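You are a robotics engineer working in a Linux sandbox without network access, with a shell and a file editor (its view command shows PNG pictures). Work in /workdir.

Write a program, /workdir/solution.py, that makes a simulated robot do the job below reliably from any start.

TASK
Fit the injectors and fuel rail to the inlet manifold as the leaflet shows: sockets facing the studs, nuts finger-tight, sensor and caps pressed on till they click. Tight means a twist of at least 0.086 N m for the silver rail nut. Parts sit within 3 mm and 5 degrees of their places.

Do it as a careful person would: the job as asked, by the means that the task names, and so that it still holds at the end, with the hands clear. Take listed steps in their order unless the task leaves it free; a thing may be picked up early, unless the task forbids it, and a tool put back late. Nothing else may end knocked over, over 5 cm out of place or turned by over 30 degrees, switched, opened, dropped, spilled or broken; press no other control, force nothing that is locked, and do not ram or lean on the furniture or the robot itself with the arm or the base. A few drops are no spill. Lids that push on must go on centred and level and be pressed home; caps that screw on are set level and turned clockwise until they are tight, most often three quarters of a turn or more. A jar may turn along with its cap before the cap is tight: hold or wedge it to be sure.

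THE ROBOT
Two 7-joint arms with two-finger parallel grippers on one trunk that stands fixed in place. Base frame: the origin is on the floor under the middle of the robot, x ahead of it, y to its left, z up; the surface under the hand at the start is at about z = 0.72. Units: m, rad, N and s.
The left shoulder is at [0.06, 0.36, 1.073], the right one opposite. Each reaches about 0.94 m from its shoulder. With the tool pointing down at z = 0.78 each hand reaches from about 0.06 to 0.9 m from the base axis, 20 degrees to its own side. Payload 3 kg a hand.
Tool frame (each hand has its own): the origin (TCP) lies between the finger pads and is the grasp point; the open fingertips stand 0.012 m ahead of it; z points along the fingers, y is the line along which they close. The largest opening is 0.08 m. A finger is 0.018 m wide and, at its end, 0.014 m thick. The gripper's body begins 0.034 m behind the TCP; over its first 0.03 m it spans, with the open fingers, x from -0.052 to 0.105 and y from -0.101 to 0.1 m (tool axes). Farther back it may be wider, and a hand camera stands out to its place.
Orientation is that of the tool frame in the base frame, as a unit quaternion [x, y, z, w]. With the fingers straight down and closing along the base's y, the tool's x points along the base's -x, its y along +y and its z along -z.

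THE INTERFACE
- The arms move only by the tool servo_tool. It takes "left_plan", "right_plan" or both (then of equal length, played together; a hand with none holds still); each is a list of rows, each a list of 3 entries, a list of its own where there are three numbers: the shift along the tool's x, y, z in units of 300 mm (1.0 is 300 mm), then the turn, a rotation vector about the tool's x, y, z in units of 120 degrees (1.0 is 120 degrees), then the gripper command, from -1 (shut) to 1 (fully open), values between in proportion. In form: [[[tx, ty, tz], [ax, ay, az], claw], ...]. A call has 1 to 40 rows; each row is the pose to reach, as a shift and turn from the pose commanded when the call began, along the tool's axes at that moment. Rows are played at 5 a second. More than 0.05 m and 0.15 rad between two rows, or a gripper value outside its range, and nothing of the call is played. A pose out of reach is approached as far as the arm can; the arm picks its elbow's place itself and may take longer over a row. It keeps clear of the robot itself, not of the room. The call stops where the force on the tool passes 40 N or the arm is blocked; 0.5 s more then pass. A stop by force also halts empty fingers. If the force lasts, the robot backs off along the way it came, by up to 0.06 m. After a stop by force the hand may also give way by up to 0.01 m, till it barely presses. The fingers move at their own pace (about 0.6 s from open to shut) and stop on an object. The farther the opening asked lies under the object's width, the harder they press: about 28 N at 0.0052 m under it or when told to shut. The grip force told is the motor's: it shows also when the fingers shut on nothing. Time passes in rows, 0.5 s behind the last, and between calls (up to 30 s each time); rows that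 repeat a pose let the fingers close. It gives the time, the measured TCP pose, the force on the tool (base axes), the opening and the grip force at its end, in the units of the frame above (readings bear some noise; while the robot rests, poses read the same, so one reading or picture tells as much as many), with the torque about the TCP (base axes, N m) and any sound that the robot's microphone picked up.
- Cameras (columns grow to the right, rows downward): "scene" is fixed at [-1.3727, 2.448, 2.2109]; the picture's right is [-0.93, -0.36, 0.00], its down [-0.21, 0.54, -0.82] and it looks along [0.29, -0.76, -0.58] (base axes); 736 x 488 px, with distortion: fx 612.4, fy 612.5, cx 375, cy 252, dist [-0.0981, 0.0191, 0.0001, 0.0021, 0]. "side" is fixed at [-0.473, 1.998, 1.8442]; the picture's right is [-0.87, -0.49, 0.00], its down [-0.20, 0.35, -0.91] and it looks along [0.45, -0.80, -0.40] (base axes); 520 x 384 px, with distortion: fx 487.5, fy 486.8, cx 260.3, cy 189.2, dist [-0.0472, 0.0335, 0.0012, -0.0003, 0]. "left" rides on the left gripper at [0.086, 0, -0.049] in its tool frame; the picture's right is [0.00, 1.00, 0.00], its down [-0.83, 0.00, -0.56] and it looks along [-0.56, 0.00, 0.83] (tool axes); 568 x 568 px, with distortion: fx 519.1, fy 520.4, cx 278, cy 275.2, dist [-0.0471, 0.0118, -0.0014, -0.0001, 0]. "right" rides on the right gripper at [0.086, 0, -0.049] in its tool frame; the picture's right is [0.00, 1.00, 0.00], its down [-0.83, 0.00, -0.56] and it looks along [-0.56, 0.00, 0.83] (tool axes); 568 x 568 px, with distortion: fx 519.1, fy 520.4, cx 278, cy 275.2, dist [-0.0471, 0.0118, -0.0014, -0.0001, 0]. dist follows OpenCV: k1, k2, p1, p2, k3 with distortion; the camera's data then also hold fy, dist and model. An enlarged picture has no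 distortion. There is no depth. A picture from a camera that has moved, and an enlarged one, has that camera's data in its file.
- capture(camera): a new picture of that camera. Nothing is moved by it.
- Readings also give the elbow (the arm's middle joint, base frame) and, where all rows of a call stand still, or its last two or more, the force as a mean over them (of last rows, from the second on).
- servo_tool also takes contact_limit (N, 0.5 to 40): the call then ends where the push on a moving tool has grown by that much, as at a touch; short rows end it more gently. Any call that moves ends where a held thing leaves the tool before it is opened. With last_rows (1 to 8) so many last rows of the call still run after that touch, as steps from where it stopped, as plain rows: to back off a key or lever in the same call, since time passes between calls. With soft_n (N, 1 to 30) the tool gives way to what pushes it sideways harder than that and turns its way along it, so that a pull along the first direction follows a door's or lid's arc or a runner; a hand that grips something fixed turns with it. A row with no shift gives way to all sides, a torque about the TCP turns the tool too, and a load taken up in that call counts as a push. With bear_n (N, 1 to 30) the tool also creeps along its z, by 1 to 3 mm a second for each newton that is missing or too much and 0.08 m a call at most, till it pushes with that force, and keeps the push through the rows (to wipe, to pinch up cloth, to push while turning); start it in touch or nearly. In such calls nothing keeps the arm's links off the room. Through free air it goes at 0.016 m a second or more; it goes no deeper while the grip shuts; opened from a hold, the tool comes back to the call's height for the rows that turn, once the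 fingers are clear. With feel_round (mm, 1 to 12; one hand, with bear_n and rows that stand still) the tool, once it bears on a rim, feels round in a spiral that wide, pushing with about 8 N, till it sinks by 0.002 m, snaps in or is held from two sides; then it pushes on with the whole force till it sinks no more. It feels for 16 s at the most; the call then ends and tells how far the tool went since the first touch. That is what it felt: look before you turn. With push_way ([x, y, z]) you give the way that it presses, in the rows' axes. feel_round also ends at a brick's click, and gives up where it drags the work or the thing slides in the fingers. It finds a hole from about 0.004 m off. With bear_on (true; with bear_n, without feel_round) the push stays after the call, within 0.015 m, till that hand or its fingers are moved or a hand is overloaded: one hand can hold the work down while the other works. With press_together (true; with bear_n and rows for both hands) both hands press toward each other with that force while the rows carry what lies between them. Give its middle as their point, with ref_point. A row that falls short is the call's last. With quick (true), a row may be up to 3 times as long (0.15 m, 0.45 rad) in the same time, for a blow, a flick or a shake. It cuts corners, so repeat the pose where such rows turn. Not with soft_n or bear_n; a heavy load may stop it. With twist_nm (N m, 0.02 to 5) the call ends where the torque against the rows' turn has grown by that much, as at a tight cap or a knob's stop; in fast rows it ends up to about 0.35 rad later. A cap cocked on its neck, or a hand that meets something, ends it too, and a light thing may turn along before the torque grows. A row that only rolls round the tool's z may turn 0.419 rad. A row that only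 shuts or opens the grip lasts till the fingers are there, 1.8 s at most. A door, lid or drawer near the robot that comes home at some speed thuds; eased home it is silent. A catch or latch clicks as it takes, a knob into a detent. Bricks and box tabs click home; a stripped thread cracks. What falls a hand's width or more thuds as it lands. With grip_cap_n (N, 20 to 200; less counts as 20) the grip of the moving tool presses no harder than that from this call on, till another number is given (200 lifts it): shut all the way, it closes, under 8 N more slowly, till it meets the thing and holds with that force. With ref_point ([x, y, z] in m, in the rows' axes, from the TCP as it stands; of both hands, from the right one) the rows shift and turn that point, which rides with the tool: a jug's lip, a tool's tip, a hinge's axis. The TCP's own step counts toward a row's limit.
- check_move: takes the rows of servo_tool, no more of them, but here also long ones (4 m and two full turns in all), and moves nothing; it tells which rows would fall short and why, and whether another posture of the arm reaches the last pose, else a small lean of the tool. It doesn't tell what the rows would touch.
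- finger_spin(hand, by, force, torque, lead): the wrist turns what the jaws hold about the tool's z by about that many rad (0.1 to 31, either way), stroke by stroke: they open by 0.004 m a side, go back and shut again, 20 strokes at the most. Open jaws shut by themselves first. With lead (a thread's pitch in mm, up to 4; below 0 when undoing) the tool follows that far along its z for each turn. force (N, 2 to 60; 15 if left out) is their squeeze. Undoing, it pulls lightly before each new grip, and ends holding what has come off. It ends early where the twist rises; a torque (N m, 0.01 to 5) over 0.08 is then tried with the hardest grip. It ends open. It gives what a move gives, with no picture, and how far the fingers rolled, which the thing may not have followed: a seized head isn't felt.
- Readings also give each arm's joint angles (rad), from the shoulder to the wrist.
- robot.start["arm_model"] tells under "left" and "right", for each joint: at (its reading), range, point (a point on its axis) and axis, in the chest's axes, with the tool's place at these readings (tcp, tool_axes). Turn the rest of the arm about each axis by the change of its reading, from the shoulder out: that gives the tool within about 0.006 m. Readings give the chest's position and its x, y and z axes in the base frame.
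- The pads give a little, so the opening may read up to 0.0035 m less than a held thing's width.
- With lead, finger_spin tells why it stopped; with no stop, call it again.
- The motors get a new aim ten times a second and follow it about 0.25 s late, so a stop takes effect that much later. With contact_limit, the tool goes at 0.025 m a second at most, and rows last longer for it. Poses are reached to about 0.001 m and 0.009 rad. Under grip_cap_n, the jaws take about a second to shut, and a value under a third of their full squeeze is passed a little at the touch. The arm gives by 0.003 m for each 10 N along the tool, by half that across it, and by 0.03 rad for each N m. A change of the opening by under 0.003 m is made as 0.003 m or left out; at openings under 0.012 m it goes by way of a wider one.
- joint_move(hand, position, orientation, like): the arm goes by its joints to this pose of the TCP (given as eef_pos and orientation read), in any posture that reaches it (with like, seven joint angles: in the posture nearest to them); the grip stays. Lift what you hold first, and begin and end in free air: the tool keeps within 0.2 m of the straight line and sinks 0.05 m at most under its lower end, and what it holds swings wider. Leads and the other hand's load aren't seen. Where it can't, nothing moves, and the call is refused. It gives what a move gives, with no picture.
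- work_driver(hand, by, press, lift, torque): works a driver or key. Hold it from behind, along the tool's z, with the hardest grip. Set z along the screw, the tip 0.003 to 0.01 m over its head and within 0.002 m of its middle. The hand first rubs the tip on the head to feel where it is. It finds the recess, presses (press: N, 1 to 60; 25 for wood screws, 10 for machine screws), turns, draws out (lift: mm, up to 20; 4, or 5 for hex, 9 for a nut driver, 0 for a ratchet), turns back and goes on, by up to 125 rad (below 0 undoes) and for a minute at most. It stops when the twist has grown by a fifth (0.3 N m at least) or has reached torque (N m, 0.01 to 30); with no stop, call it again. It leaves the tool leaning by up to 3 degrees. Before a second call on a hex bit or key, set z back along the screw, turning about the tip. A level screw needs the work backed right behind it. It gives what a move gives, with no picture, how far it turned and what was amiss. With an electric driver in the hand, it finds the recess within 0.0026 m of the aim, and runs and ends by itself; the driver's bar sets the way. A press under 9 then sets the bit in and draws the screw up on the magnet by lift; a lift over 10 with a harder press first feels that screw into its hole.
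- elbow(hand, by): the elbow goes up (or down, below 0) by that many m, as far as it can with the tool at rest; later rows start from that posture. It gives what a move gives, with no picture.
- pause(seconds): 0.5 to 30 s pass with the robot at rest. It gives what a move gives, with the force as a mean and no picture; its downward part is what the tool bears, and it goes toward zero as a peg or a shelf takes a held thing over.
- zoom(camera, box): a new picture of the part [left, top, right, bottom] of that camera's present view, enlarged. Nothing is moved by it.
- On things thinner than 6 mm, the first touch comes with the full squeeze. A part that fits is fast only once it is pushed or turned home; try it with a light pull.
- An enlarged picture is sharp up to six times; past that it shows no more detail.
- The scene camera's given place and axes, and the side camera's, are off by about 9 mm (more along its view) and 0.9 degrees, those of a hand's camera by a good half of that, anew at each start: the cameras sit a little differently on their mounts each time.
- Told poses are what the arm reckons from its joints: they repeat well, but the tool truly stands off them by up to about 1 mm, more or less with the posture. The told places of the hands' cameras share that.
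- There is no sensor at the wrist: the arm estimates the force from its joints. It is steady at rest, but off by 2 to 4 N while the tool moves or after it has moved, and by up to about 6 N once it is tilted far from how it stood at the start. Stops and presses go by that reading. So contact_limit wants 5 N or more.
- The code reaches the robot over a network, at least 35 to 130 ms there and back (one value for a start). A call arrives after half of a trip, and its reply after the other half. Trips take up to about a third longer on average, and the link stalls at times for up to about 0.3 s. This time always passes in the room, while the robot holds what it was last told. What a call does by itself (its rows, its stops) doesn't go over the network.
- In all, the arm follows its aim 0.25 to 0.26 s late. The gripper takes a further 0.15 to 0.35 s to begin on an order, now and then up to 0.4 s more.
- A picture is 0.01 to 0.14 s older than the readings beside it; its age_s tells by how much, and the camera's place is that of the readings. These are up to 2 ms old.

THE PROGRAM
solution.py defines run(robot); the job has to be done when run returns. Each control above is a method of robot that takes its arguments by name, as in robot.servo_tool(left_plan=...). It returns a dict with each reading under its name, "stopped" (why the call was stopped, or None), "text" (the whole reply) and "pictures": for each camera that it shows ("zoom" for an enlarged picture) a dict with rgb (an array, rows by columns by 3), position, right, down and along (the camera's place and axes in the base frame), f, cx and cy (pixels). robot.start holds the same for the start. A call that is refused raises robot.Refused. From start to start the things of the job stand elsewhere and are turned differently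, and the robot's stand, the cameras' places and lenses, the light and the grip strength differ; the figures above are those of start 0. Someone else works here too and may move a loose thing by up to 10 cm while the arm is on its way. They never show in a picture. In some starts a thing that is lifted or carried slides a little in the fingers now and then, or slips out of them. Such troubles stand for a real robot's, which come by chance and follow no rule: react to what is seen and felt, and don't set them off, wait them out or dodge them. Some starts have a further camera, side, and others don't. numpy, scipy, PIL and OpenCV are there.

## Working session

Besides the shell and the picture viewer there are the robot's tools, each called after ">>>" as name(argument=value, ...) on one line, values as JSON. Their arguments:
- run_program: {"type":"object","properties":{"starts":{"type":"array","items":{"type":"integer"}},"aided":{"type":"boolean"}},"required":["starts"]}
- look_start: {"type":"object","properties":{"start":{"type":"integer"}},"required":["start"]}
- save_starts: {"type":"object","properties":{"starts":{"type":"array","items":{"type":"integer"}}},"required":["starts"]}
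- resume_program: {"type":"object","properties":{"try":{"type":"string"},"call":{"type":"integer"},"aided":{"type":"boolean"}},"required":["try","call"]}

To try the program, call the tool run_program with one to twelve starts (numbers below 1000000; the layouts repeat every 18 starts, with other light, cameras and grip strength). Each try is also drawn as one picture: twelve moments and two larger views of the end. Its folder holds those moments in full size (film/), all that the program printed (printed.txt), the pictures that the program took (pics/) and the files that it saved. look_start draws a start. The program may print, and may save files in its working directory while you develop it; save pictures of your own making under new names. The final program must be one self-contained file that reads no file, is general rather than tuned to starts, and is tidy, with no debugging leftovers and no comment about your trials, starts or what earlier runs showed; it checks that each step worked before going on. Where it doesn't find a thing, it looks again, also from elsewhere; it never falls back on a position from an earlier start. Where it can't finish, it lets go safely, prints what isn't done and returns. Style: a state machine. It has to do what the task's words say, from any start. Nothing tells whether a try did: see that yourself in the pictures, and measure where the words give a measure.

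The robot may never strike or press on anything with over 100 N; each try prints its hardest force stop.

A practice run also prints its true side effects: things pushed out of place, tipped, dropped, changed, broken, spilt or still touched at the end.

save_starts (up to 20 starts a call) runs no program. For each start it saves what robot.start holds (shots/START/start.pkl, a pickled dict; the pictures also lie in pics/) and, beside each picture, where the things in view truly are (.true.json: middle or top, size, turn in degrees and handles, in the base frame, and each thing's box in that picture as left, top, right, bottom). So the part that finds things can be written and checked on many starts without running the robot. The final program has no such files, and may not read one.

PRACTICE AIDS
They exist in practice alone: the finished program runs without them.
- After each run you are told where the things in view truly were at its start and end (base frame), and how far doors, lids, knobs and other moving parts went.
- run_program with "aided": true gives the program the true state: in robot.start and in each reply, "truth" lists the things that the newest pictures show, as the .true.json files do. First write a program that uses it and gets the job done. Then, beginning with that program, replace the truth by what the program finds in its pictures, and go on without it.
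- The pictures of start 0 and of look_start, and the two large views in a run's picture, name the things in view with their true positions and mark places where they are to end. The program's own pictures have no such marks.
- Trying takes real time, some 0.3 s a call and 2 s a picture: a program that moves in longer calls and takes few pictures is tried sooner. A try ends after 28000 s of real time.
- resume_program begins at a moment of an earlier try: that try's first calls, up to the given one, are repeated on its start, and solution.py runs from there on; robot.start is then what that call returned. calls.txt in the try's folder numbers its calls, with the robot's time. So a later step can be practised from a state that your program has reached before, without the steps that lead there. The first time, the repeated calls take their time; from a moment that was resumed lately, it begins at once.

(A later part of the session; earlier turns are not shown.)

```bash
cd /workdir; cat src/a_geometry.py src/b_things.py
```

```text
"""Fit seals, injectors, spacers, fuel rail, nuts, caps and air sensor to the inlet manifold.

The hand cameras find every thing by fitting a model of it to their pictures. A planner picks
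grasps that the arms reach without touching anything, and a state machine takes the parts through
the leaflet's steps, checking each before it goes on.
"""
import itertools
import math
from collections import Counter, namedtuple
from dataclasses import dataclass, field
from functools import cache, cached_property

import cv2
import numpy as np
from scipy.spatial.transform import Rotation

MM = 1e-3
DEG = math.pi / 180
EX, EY, EZ = np.eye(3)
inverse = np.linalg.inv


# ---------------------------------------------------------------------------------------------
# Poses (4 x 4 matrices) and shapes
# ---------------------------------------------------------------------------------------------

def norm(v):
    return np.linalg.norm(v, axis=-1)


def unit(v):
    v = np.asarray(v, float)
    return v / np.maximum(norm(v), 1e-12)[..., None]


def pose(rotation=None, place=(0, 0, 0)):
    T = np.eye(4)
    if rotation is not None:
        T[:3, :3] = rotation[:3, :3]
    T[:3, 3] = place
    return T


def shift(x=0.0, y=0.0, z=0.0):
    return pose(None, (x, y, z))


def turn(vector):
    return pose(cv2.Rodrigues(np.asarray(vector, float))[0])


def nudge(x):
    """The pose that shifts by x[:3] and turns by the rotation vector x[3:6]."""
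    return pose(turn(x[3:6]), x[:3])


def apply(T, points):
    return np.asarray(points) @ T[:3, :3].T + T[:3, 3]


def moved(T, by):
    """T shifted by a vector in the outer frame."""
    return pose(T, T[:3, 3] + by)


def rotation_vector(T):
    return Rotation.from_matrix(T[..., :3, :3]).as_rotvec()


def gap(A, B):
    """Distance and angle between two poses."""
    return norm(A[:3, 3] - B[:3, 3]), norm(rotation_vector(inverse(A) @ B))


def between(A, B, share):
    return pose(A @ turn(share * rotation_vector(inverse(A) @ B)), A[:3, 3] + share * (B[:3, 3] - A[:3, 3]))


def angle(a, b):
    return math.acos(np.clip(unit(a) @ unit(b), -1, 1))


def swing(a, b):
    """The least turn that takes the direction a to the direction b."""
    axis = np.cross(a, b)
    return turn((unit(axis) if norm(axis) > 1e-9 else frame_about(a)[:, 0]) * angle(a, b))


def frame_about(axis):
    """A rotation whose z is the given axis."""
    z = unit(axis)
    x = unit(np.cross(EY, z)) if abs(z[1]) < 0.9 else unit(np.cross(z, EZ))
    return np.column_stack([x, np.cross(z, x), z])


def jittered(poses, length, arc, random):
    """Poses moved at random along and about their own axes."""
    by = np.tile(np.eye(4), (len(poses), 1, 1))
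    by[:, :3, :3] = Rotation.from_rotvec(random.normal(size=(len(poses), 3)) * arc).as_matrix()
    by[:, :3, 3] = random.normal(size=(len(poses), 3)) * length
    return poses @ by


def spins(count, over=2 * math.pi):
    return np.array([turn(EZ * over * k / count) for k in range(count)])


Solid = namedtuple('Solid', 'centre half radii colour corners')    # a box has no radii


class Shape:
    """A rigid body of cones and boxes, with the edges that a camera sees. It is built in mm."""

    def __init__(self, spacing=1.0):
        self.spacing = spacing
        self.solids = []
        self.creases = []       # (points, tangents, normal of the face that shows them, lift)
        self.sides = []         # (points on the axis, radii, axis, two normals that bound the side)

    def ring(self, base, axis, radius, height, facing=0, sunk=0.0):
        """A round edge; one that is sunk into a solid counts as lying that much farther out."""
        R = frame_about(axis)
        a = np.linspace(0, 2 * math.pi, max(16, round(2 * math.pi * radius / self.spacing)), endpoint=False)
        local = np.column_stack([radius * np.cos(a), radius * np.sin(a), np.full(len(a), height)])
        tangents = np.column_stack([-np.sin(a), np.cos(a), 0 * a]) @ R.T
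        normal = np.tile(facing * R[:, 2], (len(a), 1))
        self.creases.append(((local @ R.T + base) * MM, tangents, normal, normal * sunk * MM))
        return self

    def line(self, a, b):
        a, b = np.array(a, float), np.array(b, float)
        s = self._steps(norm(b - a))
        none = np.zeros((len(s), 3))
        self.creases.append(((a + s[:, None] * (b - a)) * MM, none + unit(b - a), none, none))
        return self

    def lathe(self, base, axis, profile, colour=None, rings=(), edges=True):
        """A body turned about an axis; the profile lists (radius, height) from the base on."""
        base, R = np.array(base, float), frame_about(axis)
        a = np.linspace(0, 2 * math.pi, 16, endpoint=False)
        circle = np.column_stack([np.cos(a), np.sin(a), 0 * a]) @ R.T
        for (r0, h0), (r1, h1) in zip(profile, profile[1:]):
            if h1 > h0:
                low, high, wide = base + R[:, 2] * h0, base + R[:, 2] * h1, max(r0, r1)
                self.solids.append(Solid(pose(R, (low + high) / 2 * MM), np.array([wide, wide, (h1 - h0) / 2]) * MM,
                                         (r0 * MM, r1 * MM), colour,
                                         np.vstack([low + r0 * circle, high + r1 * circle]) * MM))
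                if edges and h1 - h0 > 2:
                    self._side(low, high, r0, r1)
        for index in rings:
            self.ring(base, axis, *profile[index])
        return self

    def box(self, low, high, colour=None, fillet=0.0, edges=True, at=np.eye(4)):
        low, high = np.array(low, float), np.array(high, float)
        middle, half = (low + high) / 2, (high - low) / 2
        centre, size = at @ pose(None, middle * MM), (half - 0.3 * fillet) * MM
        corners = apply(centre, size * list(itertools.product((-1, 1), repeat=3)))
        self.solids.append(Solid(centre, size, None, colour, corners))
        R, origin = at[:3, :3], at[:3, 3] / MM
        for k, su, sv in itertools.product(range(3), (-1, 1), (-1, 1)) if edges else ():
            along, u, v = np.eye(3)[k], su * np.eye(3)[(k + 1) % 3], sv * np.eye(3)[(k + 2) % 3]
            a, b = (R @ (middle + (u + v + s * along) * (half - fillet)) + origin for s in (-1, 1))
            if fillet:
                self._side(a, b, fillet, fillet, (R @ u, R @ v))
            elif half[k] > 1.5:
                self.line(a, b)
        return self

    def _steps(self, length):
        count = max(2, round(length / self.spacing))
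        return (np.arange(count) + 0.5) / count

    def _side(self, a, b, r0, r1, bounds=np.zeros((2, 3))):
        s = self._steps(norm(b - a))
        self.sides.append(((a + s[:, None] * (b - a)) * MM, (r0 + s * (r1 - r0)) * MM,
                           np.tile(unit(b - a), (len(s), 1)), np.tile(bounds, (len(s), 1, 1))))

    @cached_property
    def corners(self):
        return np.vstack([solid.corners for solid in self.solids])

    @cached_property
    def middle(self):
        return (self.corners.min(0) + self.corners.max(0)) / 2

    @cached_property
    def radius(self):
        return norm(self.corners - self.middle).max()

    @cached_property
    def skin(self):
        return self.surface(4 * MM, 16 * MM)

    def surface(self, finest, coarsest):
        """Points all over the surface, closer together on small solids than on large ones."""
        points = []
        for centre, half, radii, _, _ in self.solids:
            step = np.clip(np.median(half) / 2.2, finest, coarsest)
            axes = [np.linspace(-h, h, max(2, round(2 * h / step) + 1)) for h in half]
            grid = np.stack(np.meshgrid(*axes), -1).reshape(-1, 3)
            grid = grid[(np.abs(grid) > half - 1e-9).any(1)]
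            if radii is not None:
                out = np.abs(grid[:, :2]).max(1) / half[0] * np.interp(grid[:, 2], (-half[2], half[2]), radii)
                grid[:, :2] = unit(grid[:, :2]) * out[:, None]
            points.append(apply(centre, grid))
        return np.vstack(points)

    def edges(self, eye):
        """The edge points that face an eye, their tangents, and the points to test for being hidden."""
        found = []
        if self.creases:
            p, tangent, normal, lift = (np.concatenate(column) for column in zip(*self.creases))
            found.append((p, tangent, p + lift, ((eye - p) * normal).sum(1) >= 0))
        if self.sides:
            p, radius, axis, bounds = (np.concatenate(column) for column in zip(*self.sides))
            out = eye - p
            out -= axis * (out * axis).sum(1, keepdims=True)
            lean = np.minimum(radius / np.maximum(norm(out), 1e-9), 1)[:, None]
            for sign in (-1, 1):
                normal = lean * unit(out) + sign * np.sqrt(1 - lean ** 2) * np.cross(axis, unit(out))
                rim = p + radius[:, None] * normal
                facing = (np.einsum('nij,nj->ni', bounds, normal) >= 0).all(1) & (lean[:, 0] < 0.7)
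                found.append((rim, axis, rim, facing))
        points, tangents, probes, facing = (np.concatenate(column) for column in zip(*found))
        return points[facing], tangents[facing], probes[facing]

    def placed(self, T):
        return [solid._replace(centre=T @ solid.centre, corners=apply(T, solid.corners)) for solid in self.solids]


def hidden(solids, eye, points, slack=0.25 * MM):
    """Which points lie behind one of the solids, seen from the eye."""
    result = np.zeros(len(points), bool)
    if not len(points):
        return result
    middle = points.mean(0)
    sight, spread = middle - eye, norm(points - middle).max()
    for centre, half, radii, _, _ in solids:
        share = np.clip((centre[:3, 3] - eye) @ sight / (sight @ sight), 0, 1)
        if norm(eye + share * sight - centre[:3, 3]) > spread + norm(half):
            continue
        back = inverse(centre)
        start = apply(back, points)
        way = apply(back, eye) - start
        way[np.abs(way) < 1e-9] = 1e-9
        size = np.maximum(half - slack, 0.5 * half)
        t0, t1 = (-size - start) / way, (size - start) / way
        near, far = np.minimum(t0, t1), np.maximum(t0, t1)
        if radii is None:
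            near, far = near.max(1), far.min(1)
        else:
            a = (way[:, :2] ** 2).sum(1)
            b = -(start[:, :2] * way[:, :2]).sum(1) / a
            reach = b * b - ((start[:, :2] ** 2).sum(1) - (min(radii) - slack) ** 2) / a
            root = np.sqrt(np.maximum(reach, 0))
            near, far = np.maximum(near[:, 2], b - root), np.minimum(far[:, 2], b + root)
        result |= np.maximum(near, 0) < np.minimum(far, 1)
    return result


def distance(solids, points, limit=0.03):
    """The distance from each point to the nearest of the solids, up to a limit; below zero inside."""
    best = np.full(len(points), limit)
    columns = np.ascontiguousarray(points.T)
    least, most = columns.min(1, initial=np.inf), columns.max(1, initial=-np.inf)
    for centre, half, radii, _, corners in solids:
        low, high = corners.min(0) - limit, corners.max(0) + limit
        if (low > most).any() or (high < least).any():
            continue
        near = np.flatnonzero((columns[2] < high[2]) & (columns[0] > low[0]) & (columns[0] < high[0])
                              & (columns[1] > low[1]) & (columns[1] < high[1]))
        if not len(near):
            continue
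        x, y, z = np.abs(centre[:3, :3].T @ (columns[:, near] - centre[:3, 3:]))
        out = np.array([x - half[0], y - half[1], z - half[2]] if radii is None
                       else [np.hypot(x, y) - half[0], z - half[2]])
        signed = np.sqrt((np.maximum(out, 0) ** 2).sum(0)) + np.minimum(out.max(0), 0)
        best[near] = np.minimum(best[near], signed)
    return best


# ---------------------------------------------------------------------------------------------
# The things of the job
# ---------------------------------------------------------------------------------------------
# The manifold's frame lies on the bench under the middle boss; the studs stand toward -x, and y
# runs along the row of bosses. A part's frame lies in its lower end, with the same axes once the
# part is fitted.

NOTHING, GREEN, BLUE, RED, YELLOW, BLACK, GREY, METAL, PLATE, WOOD, PAPER = range(11)
ORIGIN = (0, 0, 0)
BOSSES = [(0, y) for y in (-78, 0, 78)]
STUDS = [(-40, y) for y in (-39, 39)]
PORT, NIPPLE, VALVE = (75, 60), (75, -60), (0, -88)
RACK_HOLES = [(35, y) for y in (215, 270, 325)]
BLOCK_HOLE = (35, 405)


def manifold_shape():
    shape = Shape(1.0)
    shape.box((-70, -135, 0), (110, 135, 6), PLATE)
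    shape.box((-62, -112, 1), (-52, 112, 50), GREY, fillet=3)
    shape.lathe((75, 0, 36), EY, [(30, -105), (30, 95)], GREY)
    shape.lathe((75, 0, 36), EY, [(31, -125), (31, -105), (30, -105), (30, -104)], GREY, edges=False)
    shape.lathe((75, 0, 36), EY, [(26, -140), (26, -125)], GREY, edges=False)
    shape.lathe((75, 0, 36), EY, [(31, 95), (31, 116)], GREY, edges=False)
    for x, y in itertools.product((-60, 100), (-125, 125)):
        shape.lathe((x, y, 0), EZ, [(7, 6), (7, 10)], GREY, edges=False)
    for x, y in BOSSES:
        shape.lathe((0, y, 26), EX, [(17, -52), (17, 75)], GREY)
        shape.lathe((x, y, 0), EZ, [(14, 26), (14, 56.5)], GREY)
        shape.lathe((x, y, 0), EZ, [(14, 56.5), (14, 60.5)], GREY, edges=False)
        shape.ring((x, y, 0), EZ, 9.9, 59.6, 1, sunk=1).ring((x, y, 0), EZ, 13.5, 60.5)
        shape.ring((-62, y, 26.3), -EX, 13.8, 0.05, 1)
    for x, y in STUDS:
        shape.lathe((x, y, 0), EZ, [(11, 6), (8.5, 109), (3.9, 109), (3.9, 154.1), (3, 155)], GREY, (1, 2, 4))
    shape.lathe((*PORT, 0), EZ, [(15, 36), (15, 80), (14.5, 80.5)], GREY, (2,))
    shape.ring((*PORT, 0), EZ, 6.8, 79.6, 1, sunk=1)
    shape.lathe((*NIPPLE, 0), EZ, [(9, 36), (9, 72)], GREY, (1,))
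    shape.lathe((*NIPPLE, 0), EZ, [(3.6, 72), (3.6, 83), (2.6, 84)], YELLOW, (0, 1, 2))
    return shape


def holder_shape(low, high, holes, radius):
    shape = Shape(1.0).box(low, high, WOOD, fillet=0.6)
    for x, y in holes:
        shape.ring((x, y, 0), EZ, radius, high[2] - 1, 1, sunk=1).ring((x, y, 0), EZ, radius + 1, high[2], 1)
    return shape


def leaflet_shape():
    """A tent card; its frame lies under the middle of the front edge, with x toward the back."""
    shape = Shape(5.0)
    for foot, run in ((0, 134), (193, -59)):
        shape.box((-1, -210, 0), (1, 210, math.hypot(run, 265)), PAPER,
                  at=shift(foot * MM) @ turn(EY * math.atan2(run, 265)))
    return shape


def bush_shape(radius, height, bore, colour):
    shape = Shape(0.4).lathe(ORIGIN, EZ, [(radius, 0.3), (radius, height - 0.3)], colour)
    for end, facing in ((0, -1), (height, 1)):
        shape.ring(ORIGIN, EZ, radius, end - 0.6 * facing)
        shape.ring(ORIGIN, EZ, bore, end - facing, facing, sunk=1)
    return shape


def cap_shape(colour):
    shape = Shape(0.4).lathe(ORIGIN, EZ, [(7.5, 0.3), (7.5, 16.6)], colour)
    shape.ring(ORIGIN, EZ, 7.5, 0.6).ring(ORIGIN, EZ, 7.5, 13).ring(ORIGIN, EZ, 6.6, 17, 1)
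    return shape.ring(ORIGIN, EZ, 4, 0, -1)


def nut_shape():
    shape = Shape(0.4).lathe(ORIGIN, EZ, [(8.5, 0), (8.5, 1.5)], METAL, (0, 1))
    for spin in spins(3, math.pi):
        shape.box((-3.75, -6.5, 1.5), (3.75, 6.5, 11), METAL, edges=False, at=spin)
    corners = [apply(spin, (7.5, 0, 0)) for spin in spins(6)]
    for a, b in zip(corners, corners[1:] + corners[:1]):
        shape.line(a + 11 * EZ, b + 11 * EZ).line(a + 2.5 * EZ, a + 11 * EZ)
    return shape.ring(ORIGIN, EZ, 4.25, 11, 1).ring(ORIGIN, EZ, 4.25, 0, -1)


def injector_shape():
    shape = Shape(0.5)
    shape.lathe(ORIGIN, EZ, [(3.5, 0), (4.55, 1.5), (4.55, 24), (8.4, 24), (8.4, 40.3)], METAL, (0, 3))
    shape.lathe(ORIGIN, EZ, [(8.5, 40.3), (8.5, 65.3), (7.8, 66)], BLUE, (0, 1, 2))
    shape.lathe(ORIGIN, EZ, [(5.5, 66), (5.5, 77.8), (4.2, 80)], METAL, (1, 2))
    shape.ring(ORIGIN, EZ, 5.6, 73.8).ring(ORIGIN, EZ, 5.6, 76.4)
    return shape.box((-21.8, -7, 50), (-6, 7, 62), BLACK, fillet=1.5)


def sensor_shape():
    shape = Shape(0.5).lathe(ORIGIN, EZ, [(5.05, 0), (6.55, 2), (6.55, 13)], BLACK, (0,))
    shape.box((-11.9, -10.9, 13), (11.9, 10.9, 29), BLACK, fillet=2.5)
    return shape.box((-26, -7, 17), (-11, 7, 27), METAL, fillet=1.2)


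def rail_shape():
    shape = Shape(1.0).box((-9.4, -100, 10.6), (9.4, 100, 28), YELLOW, fillet=2.5)
    for x, y in BOSSES:
        shape.lathe((x, y, 0), EZ, [(10.5, 0), (10.5, 11)], YELLOW, (0,))
    for x, y in STUDS:
        shape.box((-50, y - 10, 24), (-8, y + 10, 28), YELLOW, fillet=0.8).ring((x, y, 0), EZ, 4.7, 27.5, 1, sunk=1)
    shape.lathe((*VALVE, 0), EZ, [(3.65, 28), (3.65, 39), (2.65, 40)], YELLOW, (0, 1, 2))
    return shape.lathe((0, 0, 19.2), EY, [(3.85, 100), (3.85, 122)], YELLOW, (1,))


def hand_shape():
    """The gripper's body with its camera and the wrist, in the tool frame."""
    shape = Shape()
    for x, y, front in ((16, 89, -34), (12, 96, -36), (20, 90, -38), (12, 102, -41), (18.5, 98, -46), (27, 25, -60)):
        shape.box((-x, -y, -112), (x, y, front), edges=False)
    shape.box((-51, -17, -80), (-20, 17, -44.5), edges=False)
    shape.box((-11.5, -12, -28), (11.5, 12, -4.5), edges=False, at=shift(82.5 * MM, 0, -51 * MM) @ turn(-0.6 * EY))
    shape.box((0, -7, -5), (75, 7, 5), edges=False, at=shift(25 * MM, 0, -95 * MM) @ turn(-0.45 * EY))
    shape.box((30, -28, -155), (92, 28, -112), edges=False, at=turn(45 * DEG * EZ))
    return shape.lathe(ORIGIN, EZ, [(48, -260), (48, -110)], edges=False)


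def finger_shape():
    """The finger on the side of +y, with its pad at y = 0."""
    shape = Shape().box((-9, 0, -6), (9, 14, 12), edges=False)
    return shape.box((-9.5, 5, -15), (9.5, 20, -6), edges=False).box((-10.5, 8, -34), (10.5, 26, -15), edges=False)


MANIFOLD, LEAFLET, HAND, FINGER = manifold_shape(), leaflet_shape(), hand_shape(), finger_shape()
RACK = holder_shape((15, 190, 0), (55, 350, 30), RACK_HOLES, 5)
BLOCK = holder_shape((15, 385, 0), (55, 425, 20), [BLOCK_HOLE], 7)


def finger_poses(opening):
    return [spin @ shift(0, opening / 2, 0) for spin in spins(2)]


def resting(shape, R, point):
    """The pose in which a shape, turned by R, touches the level z = 0 with one of its points over the origin."""
    x, y, _ = apply(R, point)
    return pose(R, (-x, -y, -apply(R, shape.corners)[:, 2].min()))


@dataclass(eq=False)
class Kind:
    name: str
    count: int
    shape: Shape
    colour: int             # the colour that it is found by
    ups: list               # the directions in it that may point up while it rests
    usual: int = 1          # so many of the first of those are the usual ones,
    steady: int = 3         # and so many are fit to put it down in
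    symmetry: int = 1       # in so many turns about its z it looks the same
    reversible: bool = False

    @cached_property
    def key(self):
        """The middle of its body of that colour."""
        solids = [solid for solid in self.shape.solids if solid.colour == self.colour]
        return max(solids, key=lambda solid: solid.half.prod()).centre[:3, 3]

    @cached_property
    def rests(self):
        """Its poses on a level surface, with the key over the origin."""
        return [resting(self.shape, swing(up, EZ), self.key) for up in self.ups]


ROUND = 24
SEAL = Kind('seal', 3, bush_shape(9.5, 12, 5, GREEN), GREEN, [EZ, EX], symmetry=ROUND, reversible=True)
INJECTOR = Kind('injector', 3, injector_shape(), BLUE, [(0.07, 1, 0), (0.07, -1, 0), -EX, (0.95, 0, 0.32)], 2, 2)
SPACER = Kind('spacer', 2, bush_shape(8.5, 30, 4.6, BLACK), BLACK, [EZ, EX], symmetry=ROUND, reversible=True)
RAIL = Kind('fuel rail', 1, rail_shape(), YELLOW, [EZ, (-1, 0, -0.07), (0.52, 0, 0.85), (0, -0.065, -1)], 1, 2)
NUT = Kind('rail nut', 2, nut_shape(), METAL, [EZ, -EZ, (0, 1, -0.21)], symmetry=6)
RED_CAP = Kind('red cap', 1, cap_shape(RED), RED, [EZ, -EZ, EX], symmetry=ROUND)
YELLOW_CAP = Kind('yellow cap', 1, cap_shape(YELLOW), YELLOW, [EZ, -EZ, EX], symmetry=ROUND)
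SENSOR = Kind('air sensor', 1, sensor_shape(), BLACK, [EY, -EY, -EX, -EZ, (0.64, 0, 0.76)], 2, 4)
KINDS = [RAIL, INJECTOR, SEAL, RED_CAP, YELLOW_CAP, SENSOR, SPACER, NUT]
```

```bash
cd /workdir; cat src/c_vision.py
```

```text
# ---------------------------------------------------------------------------------------------
# Pictures, and fitting shapes to them
# ---------------------------------------------------------------------------------------------

class Camera:
    """What has been learnt about a hand camera: its place on the tool and its colour cast."""

    def __init__(self, mount):
        self.mount = mount
        self.cast = None


class View:
    """An undistorted picture from a hand camera."""

    def __init__(self, picture, camera, tool, opening):
        self.rgb = picture['rgb'].astype(np.float32)
        self.f, self.centre = picture['f'], np.array([picture['cx'], picture['cy']])
        self.size = np.array(self.rgb.shape[1::-1])
        self.camera, self.tool, self.opening = camera, tool, opening
        self.fingers = [solid for T in finger_poses(opening) for solid in FINGER.placed(tool @ T)]

    @property
    def place(self):
        return self.tool @ self.camera.mount

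    @property
    def eye(self):
        return self.place[:3, 3]

    def project(self, points):
        local = apply(inverse(self.place), points)
        depth = np.maximum(local[..., 2], 0.01)
        return local[..., :2] / depth[..., None] * self.f + self.centre, depth

    def rays(self, pixels):
        """Directions through pixels, of unit depth."""
        flat = (np.asarray(pixels) - self.centre) / self.f
        return np.concatenate([flat, np.ones_like(flat[..., :1])], -1) @ self.place[:3, :3].T

    def on_level(self, pixel, height):
        ray = self.rays(pixel)
        return self.eye + ray * (height - self.eye[2]) / min(ray[2], -1e-3)

    def frames(self, points, border=4):
        pixels, _ = self.project(points)
        return ((pixels > border) & (pixels < self.size - 1 - border)).all(-1)

    def shows(self, point, blockers=(), border=4):
        return self.frames(point, border) and not hidden([*blockers, *self.fingers], self.eye, point[None])[0]

    @cached_property
    def tones(self):
        """Redness, blueness and brightness on a log scale, with the bench at zero."""
        level = np.log(cv2.GaussianBlur(self.rgb, (0, 0), 0.7) + 6)
        tones = np.dstack([level[..., 0] - level[..., 1], level[..., 2] - level[..., 1], level.max(-1)])
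        some = tones[::4, ::4].reshape(-1, 3)
        cast, tolerance = ((0.06, -0.24), 0.15) if self.camera.cast is None else (self.camera.cast, 0.05)
        bench = (np.abs(some[:, :2] - cast) < tolerance).all(1)
        if bench.mean() > 0.3 or self.camera.cast is None:
            cast = np.median(some[bench, :2], 0) if bench.any() else np.array(cast)
            self.camera.cast = cast if self.camera.cast is None else self.camera.cast
        return tones - np.float32([*cast, np.percentile(some[:, 2], 65)])

    @cached_property
    def smooth(self):
        return cv2.GaussianBlur(np.sqrt(self.rgb + 8), (0, 0), 0.8)

    def steps(self, pixels, normals, reach):
        """Where the colour steps along lines through pixels: offsets in pixels, and weights."""
        k = np.arange(-reach - 2, reach + 3, dtype=np.float32)
        line = pixels[:, None] + k[None, :, None] * normals[:, None]
        across = normals[:, None, ::-1] * (1.5, -1.5)
        profile = sum(cv2.remap(self.smooth, (line + s * across).astype(np.float32), None, cv2.INTER_LINEAR,
                                borderMode=cv2.BORDER_REPLICATE) for s in (-1, 0, 1)) / 3
        slope = norm(profile[:, 2:] - profile[:, :-2])
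        a, b, c = slope[:, :-2], slope[:, 1:-1], slope[:, 2:]
        peak = (b > a) & (b >= c) & (b > 0.15)
        return k[2:-2] + np.where(peak, 0.5 * (a - c) / np.minimum(a - 2 * b + c, -1e-6), 0), peak * b * b / (b * b + 0.25)


def likeness(tones, colour):
    """How well pixels fit a colour, from -1 to 1."""
    red, blue, bright = np.moveaxis(tones, -1, 0)
    dull = np.minimum(0.3 - np.abs(red), 0.45 - blue + red) / 0.06
    if colour == GREEN:
        fit = np.minimum(-red - blue - 0.6, -red - 0.25) / 0.2
    elif colour == BLUE:
        fit = (blue - red - 1.0) / 0.1
    elif colour == RED:
        fit = (red - 0.6) / 0.15
    elif colour == YELLOW:
        fit = np.minimum(-blue - 2 * np.maximum(red, 0.08) - 0.02, red + 0.3) / 0.12
    elif colour == BLACK:
        fit = np.minimum.reduce([(-bright - 0.4) / 0.15, (blue - 0.18 * bright - 0.22) / 0.05, (0.45 - blue + red) / 0.08])
    elif colour == PLATE:
        fit = np.minimum(blue - red - 0.42, 1.05 - blue + red) / 0.08
    elif colour == WOOD:
        fit = np.minimum(red - 0.09, -blue - 0.05) / 0.05
    elif colour == METAL:
        fit = np.minimum(np.maximum((blue - 0.065) / 0.035, -0.6), dull)
        fit = np.minimum(fit, np.maximum((bright + 1.0) / 0.25, 0))
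    else:
        fit = np.minimum((blue - 0.05) / 0.03, dull if colour == GREY else 1)
    return np.clip(fit, -1, 1)


def paint(canvas, solids, pixels, depths, value=None):
    """Draw solids in their colours, far ones first, given their corners' pixels and depths."""
    ends = np.cumsum([0] + [len(solid.corners) for solid in solids])
    nearness = np.add.reduceat(depths, ends[:-1]) / np.diff(ends) if solids else []
    fine = np.clip(pixels * 16, -2e5, 2e5).round().astype(np.int32)
    for k in np.argsort(nearness)[::-1]:
        cv2.fillConvexPoly(canvas, cv2.convexHull(fine[ends[k]:ends[k + 1]]), value or solids[k].colour, shift=4)
    return canvas


def silhouette(view, solids, grow=0):
    """The pixels of a view that solids cover."""
    mask = np.zeros(view.rgb.shape[:2], np.uint8)
    if solids:
        paint(mask, solids, *view.project(np.vstack([solid.corners for solid in solids])), value=1)
    return cv2.dilate(mask, np.ones((2 * grow + 1, 2 * grow + 1))) > 0


class Patch:
    """The piece of a view around a point, which tells how well a shape's colours lie on it."""

    def __init__(self, view, shape, point, slack, known=(), mask=None):
        self.view, self.shape, self.to_camera = view, shape, inverse(view.place)
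        pixel, depth = view.project(point)
        half = (shape.radius + slack) * view.f / depth
        self.scale = min(2.0, 60 / half)
        self.origin, count = pixel - half, round(2 * half * self.scale)
        self.grain = depth / view.f / self.scale
        self.weight = 0.2 / depth
        self.area = (self.grain / MM) ** 2 * self.weight
        grid = np.stack(np.meshgrid(np.arange(count), np.arange(count)), -1) / self.scale + self.origin
        tones = cv2.remap(view.tones, grid.astype(np.float32), None, cv2.INTER_LINEAR)
        front = (view.eye + view.rays(grid) * (depth - min(shape.radius, 12 * MM))).reshape(-1, 3)
        self.open = (((grid > 0) & (grid < view.size - 1)).all(-1)
                     & ~hidden([*known, *view.fingers], view.eye, front).reshape(count, count))
        if mask is not None:
            self.open &= cv2.remap(mask.astype(np.uint8), grid.astype(np.float32), None, cv2.INTER_NEAREST) > 0
        self.behind = np.zeros((count, count), np.uint8)
        for low in (True, False):
            if solids := [solid for solid in known if (solid.colour == PLATE) == low]:
                paint(self.behind, solids, *self._project(np.vstack([solid.corners for solid in solids]), np.eye(4)))
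        self.fits = np.zeros((PAPER + 1, count, count), np.float32)
        for colour in {solid.colour for solid in shape.solids}:
            taken = np.isin(self.behind, (GREY, METAL, PAPER) if colour in (GREY, METAL, PAPER) else colour)
            self.fits[colour] = likeness(tones, colour) * self.open * ~taken
        self.bare = np.abs(tones[..., 1]) < 0.09
        self.index = np.arange(count * count)

    def _project(self, points, T):
        local = apply(self.to_camera @ T, points)
        depth = np.maximum(local[:, 2], 0.01)
        return (local[:, :2] / depth[:, None] * self.view.f + self.view.centre - self.origin) * self.scale, depth

    def _labels(self, T):
        return paint(np.zeros(self.open.shape, np.uint8), self.shape.solids, *self._project(self.shape.corners, T))

    def score(self, T):
        labels = self._labels(T).ravel()
        return self.fits.ravel()[labels.astype(np.intp) * len(labels) + self.index].sum() * self.area

    def best_score(self, T):
        """What the score would be if all that shows of the shape had its colours, and how much shows."""
        covered = self._labels(T) > 0
        return (covered & self.open).sum() * self.area, (covered & self.open).sum() / max(covered.sum(), 1)

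    def spill(self, T, colour):
        """The share of a band round the shape that has its colour too, or is neither bench nor a known thing."""
        away = cv2.distanceTransform((self._labels(T) == 0).astype(np.uint8), cv2.DIST_L2, 3) * self.grain
        band = (away > 2 * MM) & (away < 5 * MM) & self.open
        return ((self.fits[colour] > 0) | (~self.bare & (self.behind == 0)))[band].sum() / max(band.sum(), 1)


def climb(patches, T, pivot, axes, step, finest=0.2 * MM, outer=np.eye(4)):
    """Shift and turn a shape along some axes of an outer frame while its colours fit better."""
    lever = 0.6 * patches[0].shape.radius
    best = sum(patch.score(T) for patch in patches)
    while step >= finest:
        for _ in range(12):
            before = best
            for axis in axes:
                for sign in (1, -1):
                    frame = pose(outer, apply(T, pivot))
                    trial = frame @ nudge(np.eye(6)[axis] * sign * (step if axis < 3 else step / lever)) @ inverse(frame) @ T
                    score = sum(patch.score(trial) for patch in patches)
                    if score > best:
                        best, T = score, trial
                        break
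            if best == before:
                break
        step /= 2
    return best, T


def quality(patches, T):
    """How well a shape's colours fit, from -1 to 1."""
    return sum(patch.score(T) for patch in patches) / max(sum(patch.best_score(T)[0] for patch in patches), 1.0)


def edge_terms(view, shape, T, blockers, blur):
    """For each edge point in sight: its place, how its pixel follows a shift, and the steps near it."""
    eye, back = view.eye, inverse(T)
    points, tangents, probes = shape.edges(apply(back, eye))
    points, tangents, probes = apply(T, points), tangents @ T[:3, :3].T, apply(T, probes)
    keep = np.flatnonzero(view.frames(points, 6))
    keep = keep[~hidden([*shape.placed(T), *blockers, *view.fingers], eye, probes[keep])]
    if len(keep) < 5:
        return None
    pixels, depth = view.project(points[keep])
    normals = unit((view.project(points[keep] + 1e-4 * tangents[keep])[0] - pixels)[:, ::-1] * (1, -1))
    scale = view.f / depth
    slope = np.column_stack([normals, -(normals * (pixels - view.centre)).sum(1) / view.f]) * scale[:, None]
    width = np.maximum(blur * scale, 0.7)
    return points[keep], slope @ view.place[:3, :3].T, width, view.steps(pixels, normals, min(60, math.ceil(3 * width.max()) + 1))


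def lever_terms(points, slopes, frame):
    """How the pixels follow a small shift and turn in a frame."""
    slopes = slopes @ frame[:3, :3]
    return np.hstack([slopes, np.cross(apply(inverse(frame), points), slopes)])


def fit_edges(shape, T, views, spread, blur, frame=None, blockers=(), calibrate=False):
    """Move a shape till its edges lie on the pictures'; give its pose and the share of edges found.

    spread is how far it may shift (mm) and turn (degrees) in the frame, blur how far off the edges
    may be at first. To calibrate, the camera's mount and each view's own small error move too.
    """
    frame = pose(None, apply(T, shape.middle)) if frame is None else frame
    units = np.array([MM] * 3 + [DEG] * 3)
    sigma = np.maximum(spread, 1e-3) * units
    if calibrate:
        sigma = np.concatenate([sigma, (4, 4, 10, 0.6, 0.6, 0.6) * units] + [(0.3, 0.3, 0.3, 0.03, 0.03, 0.03) * units] * len(views))
    x, start, found = np.zeros(len(sigma)), T, 0.0
    mount = views[0].camera.mount
    for width in np.geomspace(blur, 0.12 * MM, round(2 * math.log(blur / MM) + 6)):
        terms = []
        for k, view in enumerate(views):
            if (seen := edge_terms(view, shape, T, blockers, width)) is not None:
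                points, slopes, widths, (offsets, weights) = seen
                J = np.zeros((len(points), len(x)))
                J[:, :6] = lever_terms(points, slopes, frame)
                if calibrate:
                    J[:, 6:12] = J[:, 12 + 6 * k:18 + 6 * k] = -lever_terms(points, slopes, view.place)
                    offsets = offsets - (J[:, 12:] @ x[12:])[:, None]
                terms.append((J, widths, offsets, weights))
        if not terms:
            return start, 0.0
        dx = np.zeros(len(x))
        for _ in range(6):
            H, g, shares = np.diag(sigma ** -2.0), -x / sigma ** 2, []
            for J, widths, offsets, weights in terms:
                near = weights * np.exp(-0.5 * ((offsets - (J @ dx)[:, None]) / widths[:, None]) ** 2)
                total = near.sum(1)
                weight = total / (total + 0.15) / widths ** 2 * shape.spacing / 6
                H += J.T @ (J * weight[:, None])
                g += J.T @ (weight * (near * offsets).sum(1) / np.maximum(total, 1e-9))
                shares.append(near.max(1))
            dx = np.linalg.solve(H, g)
        x += dx
        T, found = frame @ nudge(x[:6]) @ inverse(frame) @ start, np.concatenate(shares).mean()
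        if calibrate:
            views[0].camera.mount = mount @ nudge(x[6:12])
    return T, found
```

```bash
cd /workdir; cat src/d_bench.py
```

```text
# ---------------------------------------------------------------------------------------------
# What is where on the bench
# ---------------------------------------------------------------------------------------------

BENCH_HEIGHT = 0.72
LEVEL, FREE = (0, 1, 5), range(6)


@dataclass(eq=False)
class Part:
    kind: Kind
    pose: np.ndarray
    views: list = field(default_factory=list)
    trust: float = 1.0      # how well it fits its pictures
    merit: float = 0.0      # how much of them it explains
    sharp: float = 0.0      # the share of its edges that they show
    fitted: bool = False
    standing: bool = False  # in a hole or on a peg
    inspected: bool = False
    clicked: bool = False
    hopeless: bool = False  # no grip reaches it

    @property
    def point(self):
        return apply(self.pose, self.kind.key)

    @property
    def solids(self):
        return self.kind.shape.placed(self.pose)


def blobs(mask):
    """The middles and areas of the connected pieces of a mask."""
    mask = cv2.morphologyEx(mask.astype(np.uint8), cv2.MORPH_OPEN, np.ones((3, 3)))
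    _, _, stats, middles = cv2.connectedComponentsWithStats(mask)
    return list(zip(middles[1:], stats[1:, cv2.CC_STAT_AREA]))


def pixels_of(mask, step=4):
    return np.argwhere(mask[::step, ::step])[:, ::-1] * float(step)


class Bench:
    """The bench top with the manifold, its holders, the leaflet and the parts."""

    def __init__(self):
        self.height = BENCH_HEIGHT
        self.outline = self.manifold = self.leaflet = None
        self.parts = []
        self.refuted = []       # parts that a closer look has not borne out

    @property
    def fixture(self):
        if self.manifold is None:
            return []
        return [solid for shape in (MANIFOLD, RACK, BLOCK) for solid in shape.placed(self.manifold)]

    @property
    def card(self):
        return [] if self.leaflet is None else LEAFLET.placed(self.leaflet)

    def solids(self, without=None):
        return self.fixture + self.card + [solid for part in self.parts if part is not without for solid in part.solids]

    def loose(self, kind):
        return [part for part in self.parts if part.kind is kind and not part.fitted]

    def missing(self, kind):
        return kind.count - sum(part.kind is kind for part in self.parts)

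    def ground(self, view, pixels):
        rays = view.rays(pixels)
        return view.eye + rays * ((self.height - view.eye[2]) / np.minimum(rays[..., 2:], -1e-3))

    def inset(self, points):
        """How far points lie inside the edge of the bench top."""
        sides = unit(np.roll(self.outline, -1, 0) - self.outline)
        to = points[..., None, :2] - self.outline
        return (sides[:, 0] * to[..., 1] - sides[:, 1] * to[..., 0]).min(-1)

    def hazard(self, points):
        """How badly a part would fare that fell from points: it may bounce off the bench or between the runners."""
        height = np.maximum(points[:, 2] - self.height, 0)
        to_pits = norm(np.maximum(np.abs(apply(inverse(self.manifold), points)[:, :2]) - (0.055, 0.07), 0))
        to_edge = np.maximum(self.inset(points), 0)
        return height + np.exp(-(to_pits / (0.01 + 0.25 * height)) ** 2) + np.exp(-(to_edge / (0.05 + 0.5 * height)) ** 2)

    def top_mask(self, view):
        """The pixels whose rays end on the bench top."""
        points = self.ground(view, np.stack(np.meshgrid(*(np.arange(0, n, 8.0) + 4 for n in view.size)), -1))
        return cv2.resize((self.inset(points) >= 0).astype(np.uint8), tuple(view.size), interpolation=cv2.INTER_NEAREST) > 0

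    def find_outline(self, views):
        points = []
        for view in views:
            plain = (np.abs(view.tones[..., :2]) < 0.05).all(-1).astype(np.uint8)
            plain = cv2.morphologyEx(cv2.medianBlur(plain, 5), cv2.MORPH_OPEN, np.ones((31, 31)))
            points.append(self.ground(view, pixels_of(plain))[:, :2])
        points = np.vstack(points)
        self.outline = cv2.convexHull(points[norm(points) < 1.6].astype(np.float32))[:, 0].astype(float)

    def find_large(self, shape, colour, views, starts):
        """Place a large thing that stands on the bench where most of its colour is seen."""
        masks = [self.top_mask(view) & ~silhouette(view, self.fixture + view.fingers, 8) for view in views]
        seen = [self.ground(view, pixels_of(cv2.medianBlur(((likeness(view.tones, colour) > 0) & mask).astype(np.uint8), 15)))
                for view, mask in zip(views, masks)]
        if sum(map(len, seen)) < 300:
            return None
        middle = np.median(np.vstack(seen), 0)
        best = np.argsort([-(norm(points - middle) < shape.radius).sum() for points in seen])[:3]
        patches = [Patch(views[k], shape, middle, 0.08, mask=masks[k]) for k in best]
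        poses = [pose(None, middle) @ spin @ shift(-x) for spin in spins(18) for x in starts]
        poses.sort(key=lambda T: -sum(patch.score(T) for patch in patches))
        _, T = max((climb(patches, T, shape.middle, LEVEL, 32 * MM, 1 * MM) for T in poses[:6]), key=lambda found: found[0])
        return T if quality(patches, T) > 0.4 else None

    def patches(self, kind, point, views, part=None, slack=8 * MM):
        known = self.solids(part)
        ahead = [(view, point + unit(view.eye - point) * 12 * MM) for view in views]
        near = sorted((view for view, front in ahead if view.shows(front, known)), key=lambda view: norm(view.eye - point))
        slack += norm(kind.key - kind.shape.middle)
        return [Patch(view, kind.shape, point, slack, known) for view in near[:3]]

    def in_sight(self, part, camera):
        eye = camera[:3, 3]
        return not hidden(self.solids(part), eye, (part.point + unit(eye - part.point) * 12 * MM)[None])[0]

    def leans(self, kind, T):
        """Whether a part may rest on the manifold or a holder and not just on the bench."""
        return distance(self.fixture, apply(T, kind.shape.skin)).min() < 1.5 * MM

    def explain(self, kind, view, pixel, views):
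        """The part of a kind that best explains a blob."""
        options = []
        for point in self.seeds(kind, view, pixel, views):
            patches = self.patches(kind, point, views)
            raised = point[2] > self.height + 20 * MM or distance(self.fixture, point[None])[0] < 12 * MM
            found = []
            for rest in kind.rests if patches else ():
                height = apply(rest, kind.key)[2]
                x, y, z = (point if raised else view.on_level(pixel, self.height + height)) - height * EZ
                upright = kind.symmetry > 1 and abs(rest[2, 2]) > 0.99
                poses = [shift(x, y, z) @ spin @ rest for spin in spins(1 if upright else 18)]
                if raised and not upright:
                    poses += [T @ shift(*kind.key) @ turn(tip * np.cross(rest[2, :3], EZ)) @ shift(*-kind.key)
                              for T in poses for tip in (-0.6, 0.6)]
                poses.sort(key=lambda T: -sum(patch.score(T) for patch in patches))
                found += [climb(patches, T, kind.key, FREE if raised else LEVEL, kind.shape.radius / 5, 0.4 * MM)
                          for T in poses[:2]]
            found.sort(key=lambda entry: -entry[0])
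            options += [self.judge(kind, T, patches, raised) for score, T in found[:4] if score > max(0.8 * found[0][0], 0)]
        return max((part for part in options if not self.is_decoy(part)), key=lambda part: part.merit, default=None)

    def judge(self, kind, T, patches, raised, part=None):
        """Fit a part's edges, and weigh how well it then explains the pictures."""
        views, blockers = [patch.view for patch in patches], self.solids(part)
        free = raised or self.leans(kind, T)
        spread = (2, 2, 3, 6, 6, 6) if free else (2, 2, 0.3, 0, 0, 6)
        if not free and kind is NUT:
            spread = (2, 2, 0.3, 0, 0, 30)
        T, found = fit_edges(kind.shape, T, views, spread, 1.5 * MM, blockers=blockers)
        shown = max(patch.best_score(T)[1] for patch in patches)
        spill = np.mean([patch.spill(T, kind.colour) for patch in patches])
        trust = (quality(patches, T) - spill) * min(1.0, shown / 0.6) * min(1.0, found / 0.5) ** 2
        area = sum(patch.score(T) for patch in patches) / sum(patch.weight * patch.best_score(T)[1] + 1e-6 for patch in patches)
        usual = any(angle(T[2, :3], up) < 12 * DEG for up in kind.ups[:kind.usual])
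        merit = max(area, 0) * (found + 0.3) * (1 - spill) * (1.12 if usual else 1) * (0.95 if raised else 1)
        return Part(kind, T, views, trust, merit, found)

    def refit(self, part, views):
        """The part as new views show it, together with its old ones; None if they show that it isn't there."""
        kind = part.kind
        fresh = self.patches(kind, part.point, views, part)
        if not fresh:
            return part
        raised = part.standing or part.fitted or self.leans(kind, part.pose)
        patches = self.patches(kind, part.point, views + part.views, part) if raised else fresh
        starts = part.pose, climb(patches, part.pose, kind.key, FREE if raised else LEVEL, 2 * MM)[1]
        seen = max((self.judge(kind, T, patches, raised, part) for T in starts), key=lambda seen: seen.sharp)
        return seen if seen.sharp > 0.3 and quality(fresh, seen.pose) > -0.05 else None

    def in_hand(self, part, view, width):
        """The pose of a held part of some width; it may have slid, swung or been squashed between the pads."""
        shape, known, across = part.kind.shape, self.solids(part), view.tool[:3, 1]
        down = unit(np.cross(across, np.cross(-EZ, across)))
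        frame = pose(np.column_stack([np.cross(across, down), across, down]), view.tool[:3, 3])
        squash = min(view.opening / width, 1) if part.kind is SEAL else 1
        guess = view.tool @ np.diag([1, squash, 1, 1]) @ inverse(view.tool) @ part.pose
        patches = [Patch(view, shape, apply(guess, shape.middle), 15 * MM, known)]
        small = shape.radius < 0.02
        slid = max((climb(patches, moved(guess, by * down), apply(inverse(guess), frame[:3, 3]), (2,) if small else (2, 4),
                          2 * MM, outer=frame) for by in (0, 5 * MM, 10 * MM)), key=lambda found: found[0])[1]
        spread = (0.15, 0.3, 1.5, 0.3, 0.3, 0.3) if part.kind is SEAL else (1, 0.3, 1.5, 0.7, 4, 3 if part.kind is INJECTOR else 0.7)
        fits = [fit_edges(shape, T, [view], spread, 1.5 * MM, frame, known) for T in (guess, slid)]
        merits = [2 * found + quality(patches, T) - 0.1 * k - 0.3 * angle(T[:3, 2], guess[:3, 2]) for k, (T, found) in enumerate(fits)]
        return fits[np.argmax(merits)][0] @ inverse(guess) @ part.pose

    def near_seat(self, part, home, views):
        """The pose of a part that should sit at home, but may stand proud or turned; None if it isn't there."""
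        shape, known = part.kind.shape, self.solids(part)
        patches = [Patch(view, shape, apply(home, shape.middle), 15 * MM, known) for view in views]
        proud = max((climb(patches, moved(home, by * EZ), part.kind.key, (2, 3, 4, 5), 2 * MM) for by in (0, 6 * MM, 12 * MM)),
                    key=lambda found: found[0])[1]
        spread = (0.7, 0.7, 2, 2, 2, 30 if part.kind is NUT else 5)
        starts = [home @ spin for spin in spins(3 if part.kind is NUT else 1, math.pi / 3)]
        fits = [fit_edges(shape, T, views, spread, 1.5 * MM, blockers=known) for T in (proud, *starts)]
        sunk = [apply(home, shape.middle)[2] - apply(T, shape.middle)[2] > 3 * MM for T, _ in fits]
        merits = [found + quality(patches, T) - 0.1 * (k == 0) - 0.3 * sunk[k] for k, (T, found) in enumerate(fits)]
        return fits[np.argmax(merits)][0] if max(merits) > 0.45 else None

    def drift(self, view, shape):
        """By how much a close view shows the fixture off its known place, as the arm's own errors make it."""
        blockers = [solid for part in self.parts for solid in part.solids]
        T, found = fit_edges(shape, self.manifold, [view], (0.8, 0.8, 0.6, 0, 0, 0), 1.2 * MM, blockers=blockers)
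        return (T[:3, 3] - self.manifold[:3, 3]) * (found > 0.35)

    def seeds(self, kind, view, pixel, views):
        """Where along a blob's ray a part may be: on the bench, or on the fixture if other views agree."""
        low = view.on_level(pixel, self.height + apply(kind.rests[0], kind.key)[2])
        points = low + unit(view.eye - low) * np.arange(4, 170, 2)[:, None] * MM
        room = distance(self.fixture, points)
        if room.min() < 0:
            points, room = points[np.flatnonzero(room < 0)[-1]:], room[np.flatnonzero(room < 0)[-1]:]
        if not ((room > 3 * MM) & (room < 18 * MM)).any():
            return [low]
        points = points[(room > 3 * MM) & (room < 18 * MM)]
        votes = -points[:, 2]
        for other in views:
            pixels = other.project(points)[0][:, None] + list(itertools.product((-4, 0, 4), repeat=2))
            tones = cv2.remap(other.tones, pixels.astype(np.float32), None, cv2.INTER_LINEAR)
            votes = votes + (likeness(tones, kind.colour).mean(1) + 1) * other.frames(points)
        return [low, points[votes.argmax()]]

    def scan(self, views, fresh=None):
        """Add the parts that the views, or the fresh ones among them, show and that aren't known yet."""
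        fresh = fresh or views
        tops = [self.top_mask(view) & ~silhouette(view, self.card + view.fingers, 5) for view in fresh]
        for colour in (BLUE, YELLOW, GREEN, RED, BLACK, METAL):
            kinds = [kind for kind in KINDS if kind.colour == colour and (self.missing(kind) or self.loose(kind))]
            wanted = any(self.missing(kind) for kind in kinds)
            found = []
            for view, top in zip(fresh, tops) if kinds else ():
                skip = [solid for solid in self.fixture
                        if not wanted or colour in (BLACK, METAL) or solid.colour == colour]
                skip += [solid for part in self.parts for solid in part.solids]
                for pixel, area in blobs((likeness(view.tones, colour) > 0) & top & ~silhouette(view, skip, 3)):
                    found.append((area * (view.project(self.ground(view, pixel))[1] / view.f / MM) ** 2, pixel, view))
            for area, pixel, view in sorted(found, key=lambda blob: -blob[0]):
                column, row = pixel.round().astype(int)
                if silhouette(view, [solid for part in self.parts for solid in part.solids], 4)[row, column]:
                    continue
                options = [self.explain(kind, view, pixel, views) for kind in kinds
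                           if 0.1 < area / (math.pi * kind.shape.radius * min(kind.shape.radius, 12 * MM) / MM ** 2) < 2]
                if options := [part for part in options if part and part.trust > 0.2]:
                    self.add(max(options, key=lambda part: part.merit), views)

    def is_decoy(self, part):
        return sum(other.kind is part.kind and norm(other.point - part.point) < 0.01
                   and angle(other.pose[2, :3], part.pose[2, :3]) < 15 * DEG for other in self.refuted) > 1

    def forget(self, part):
        self.parts.remove(part)
        self.refuted.append(Part(part.kind, part.pose))

    def add(self, part, views):
        """Enter a part; if there are too many of its kind, drop the one that is least sure."""
        self.parts.append(part)
        if self.missing(part.kind) < 0:
            def sureness(other):
                unseen = not any(view in other.views for view in views)
                return other.trust - (0.4 if unseen and norm(other.point - part.point) < 0.12 else 0)
            self.parts.remove(min(self.loose(part.kind), key=sureness))
```

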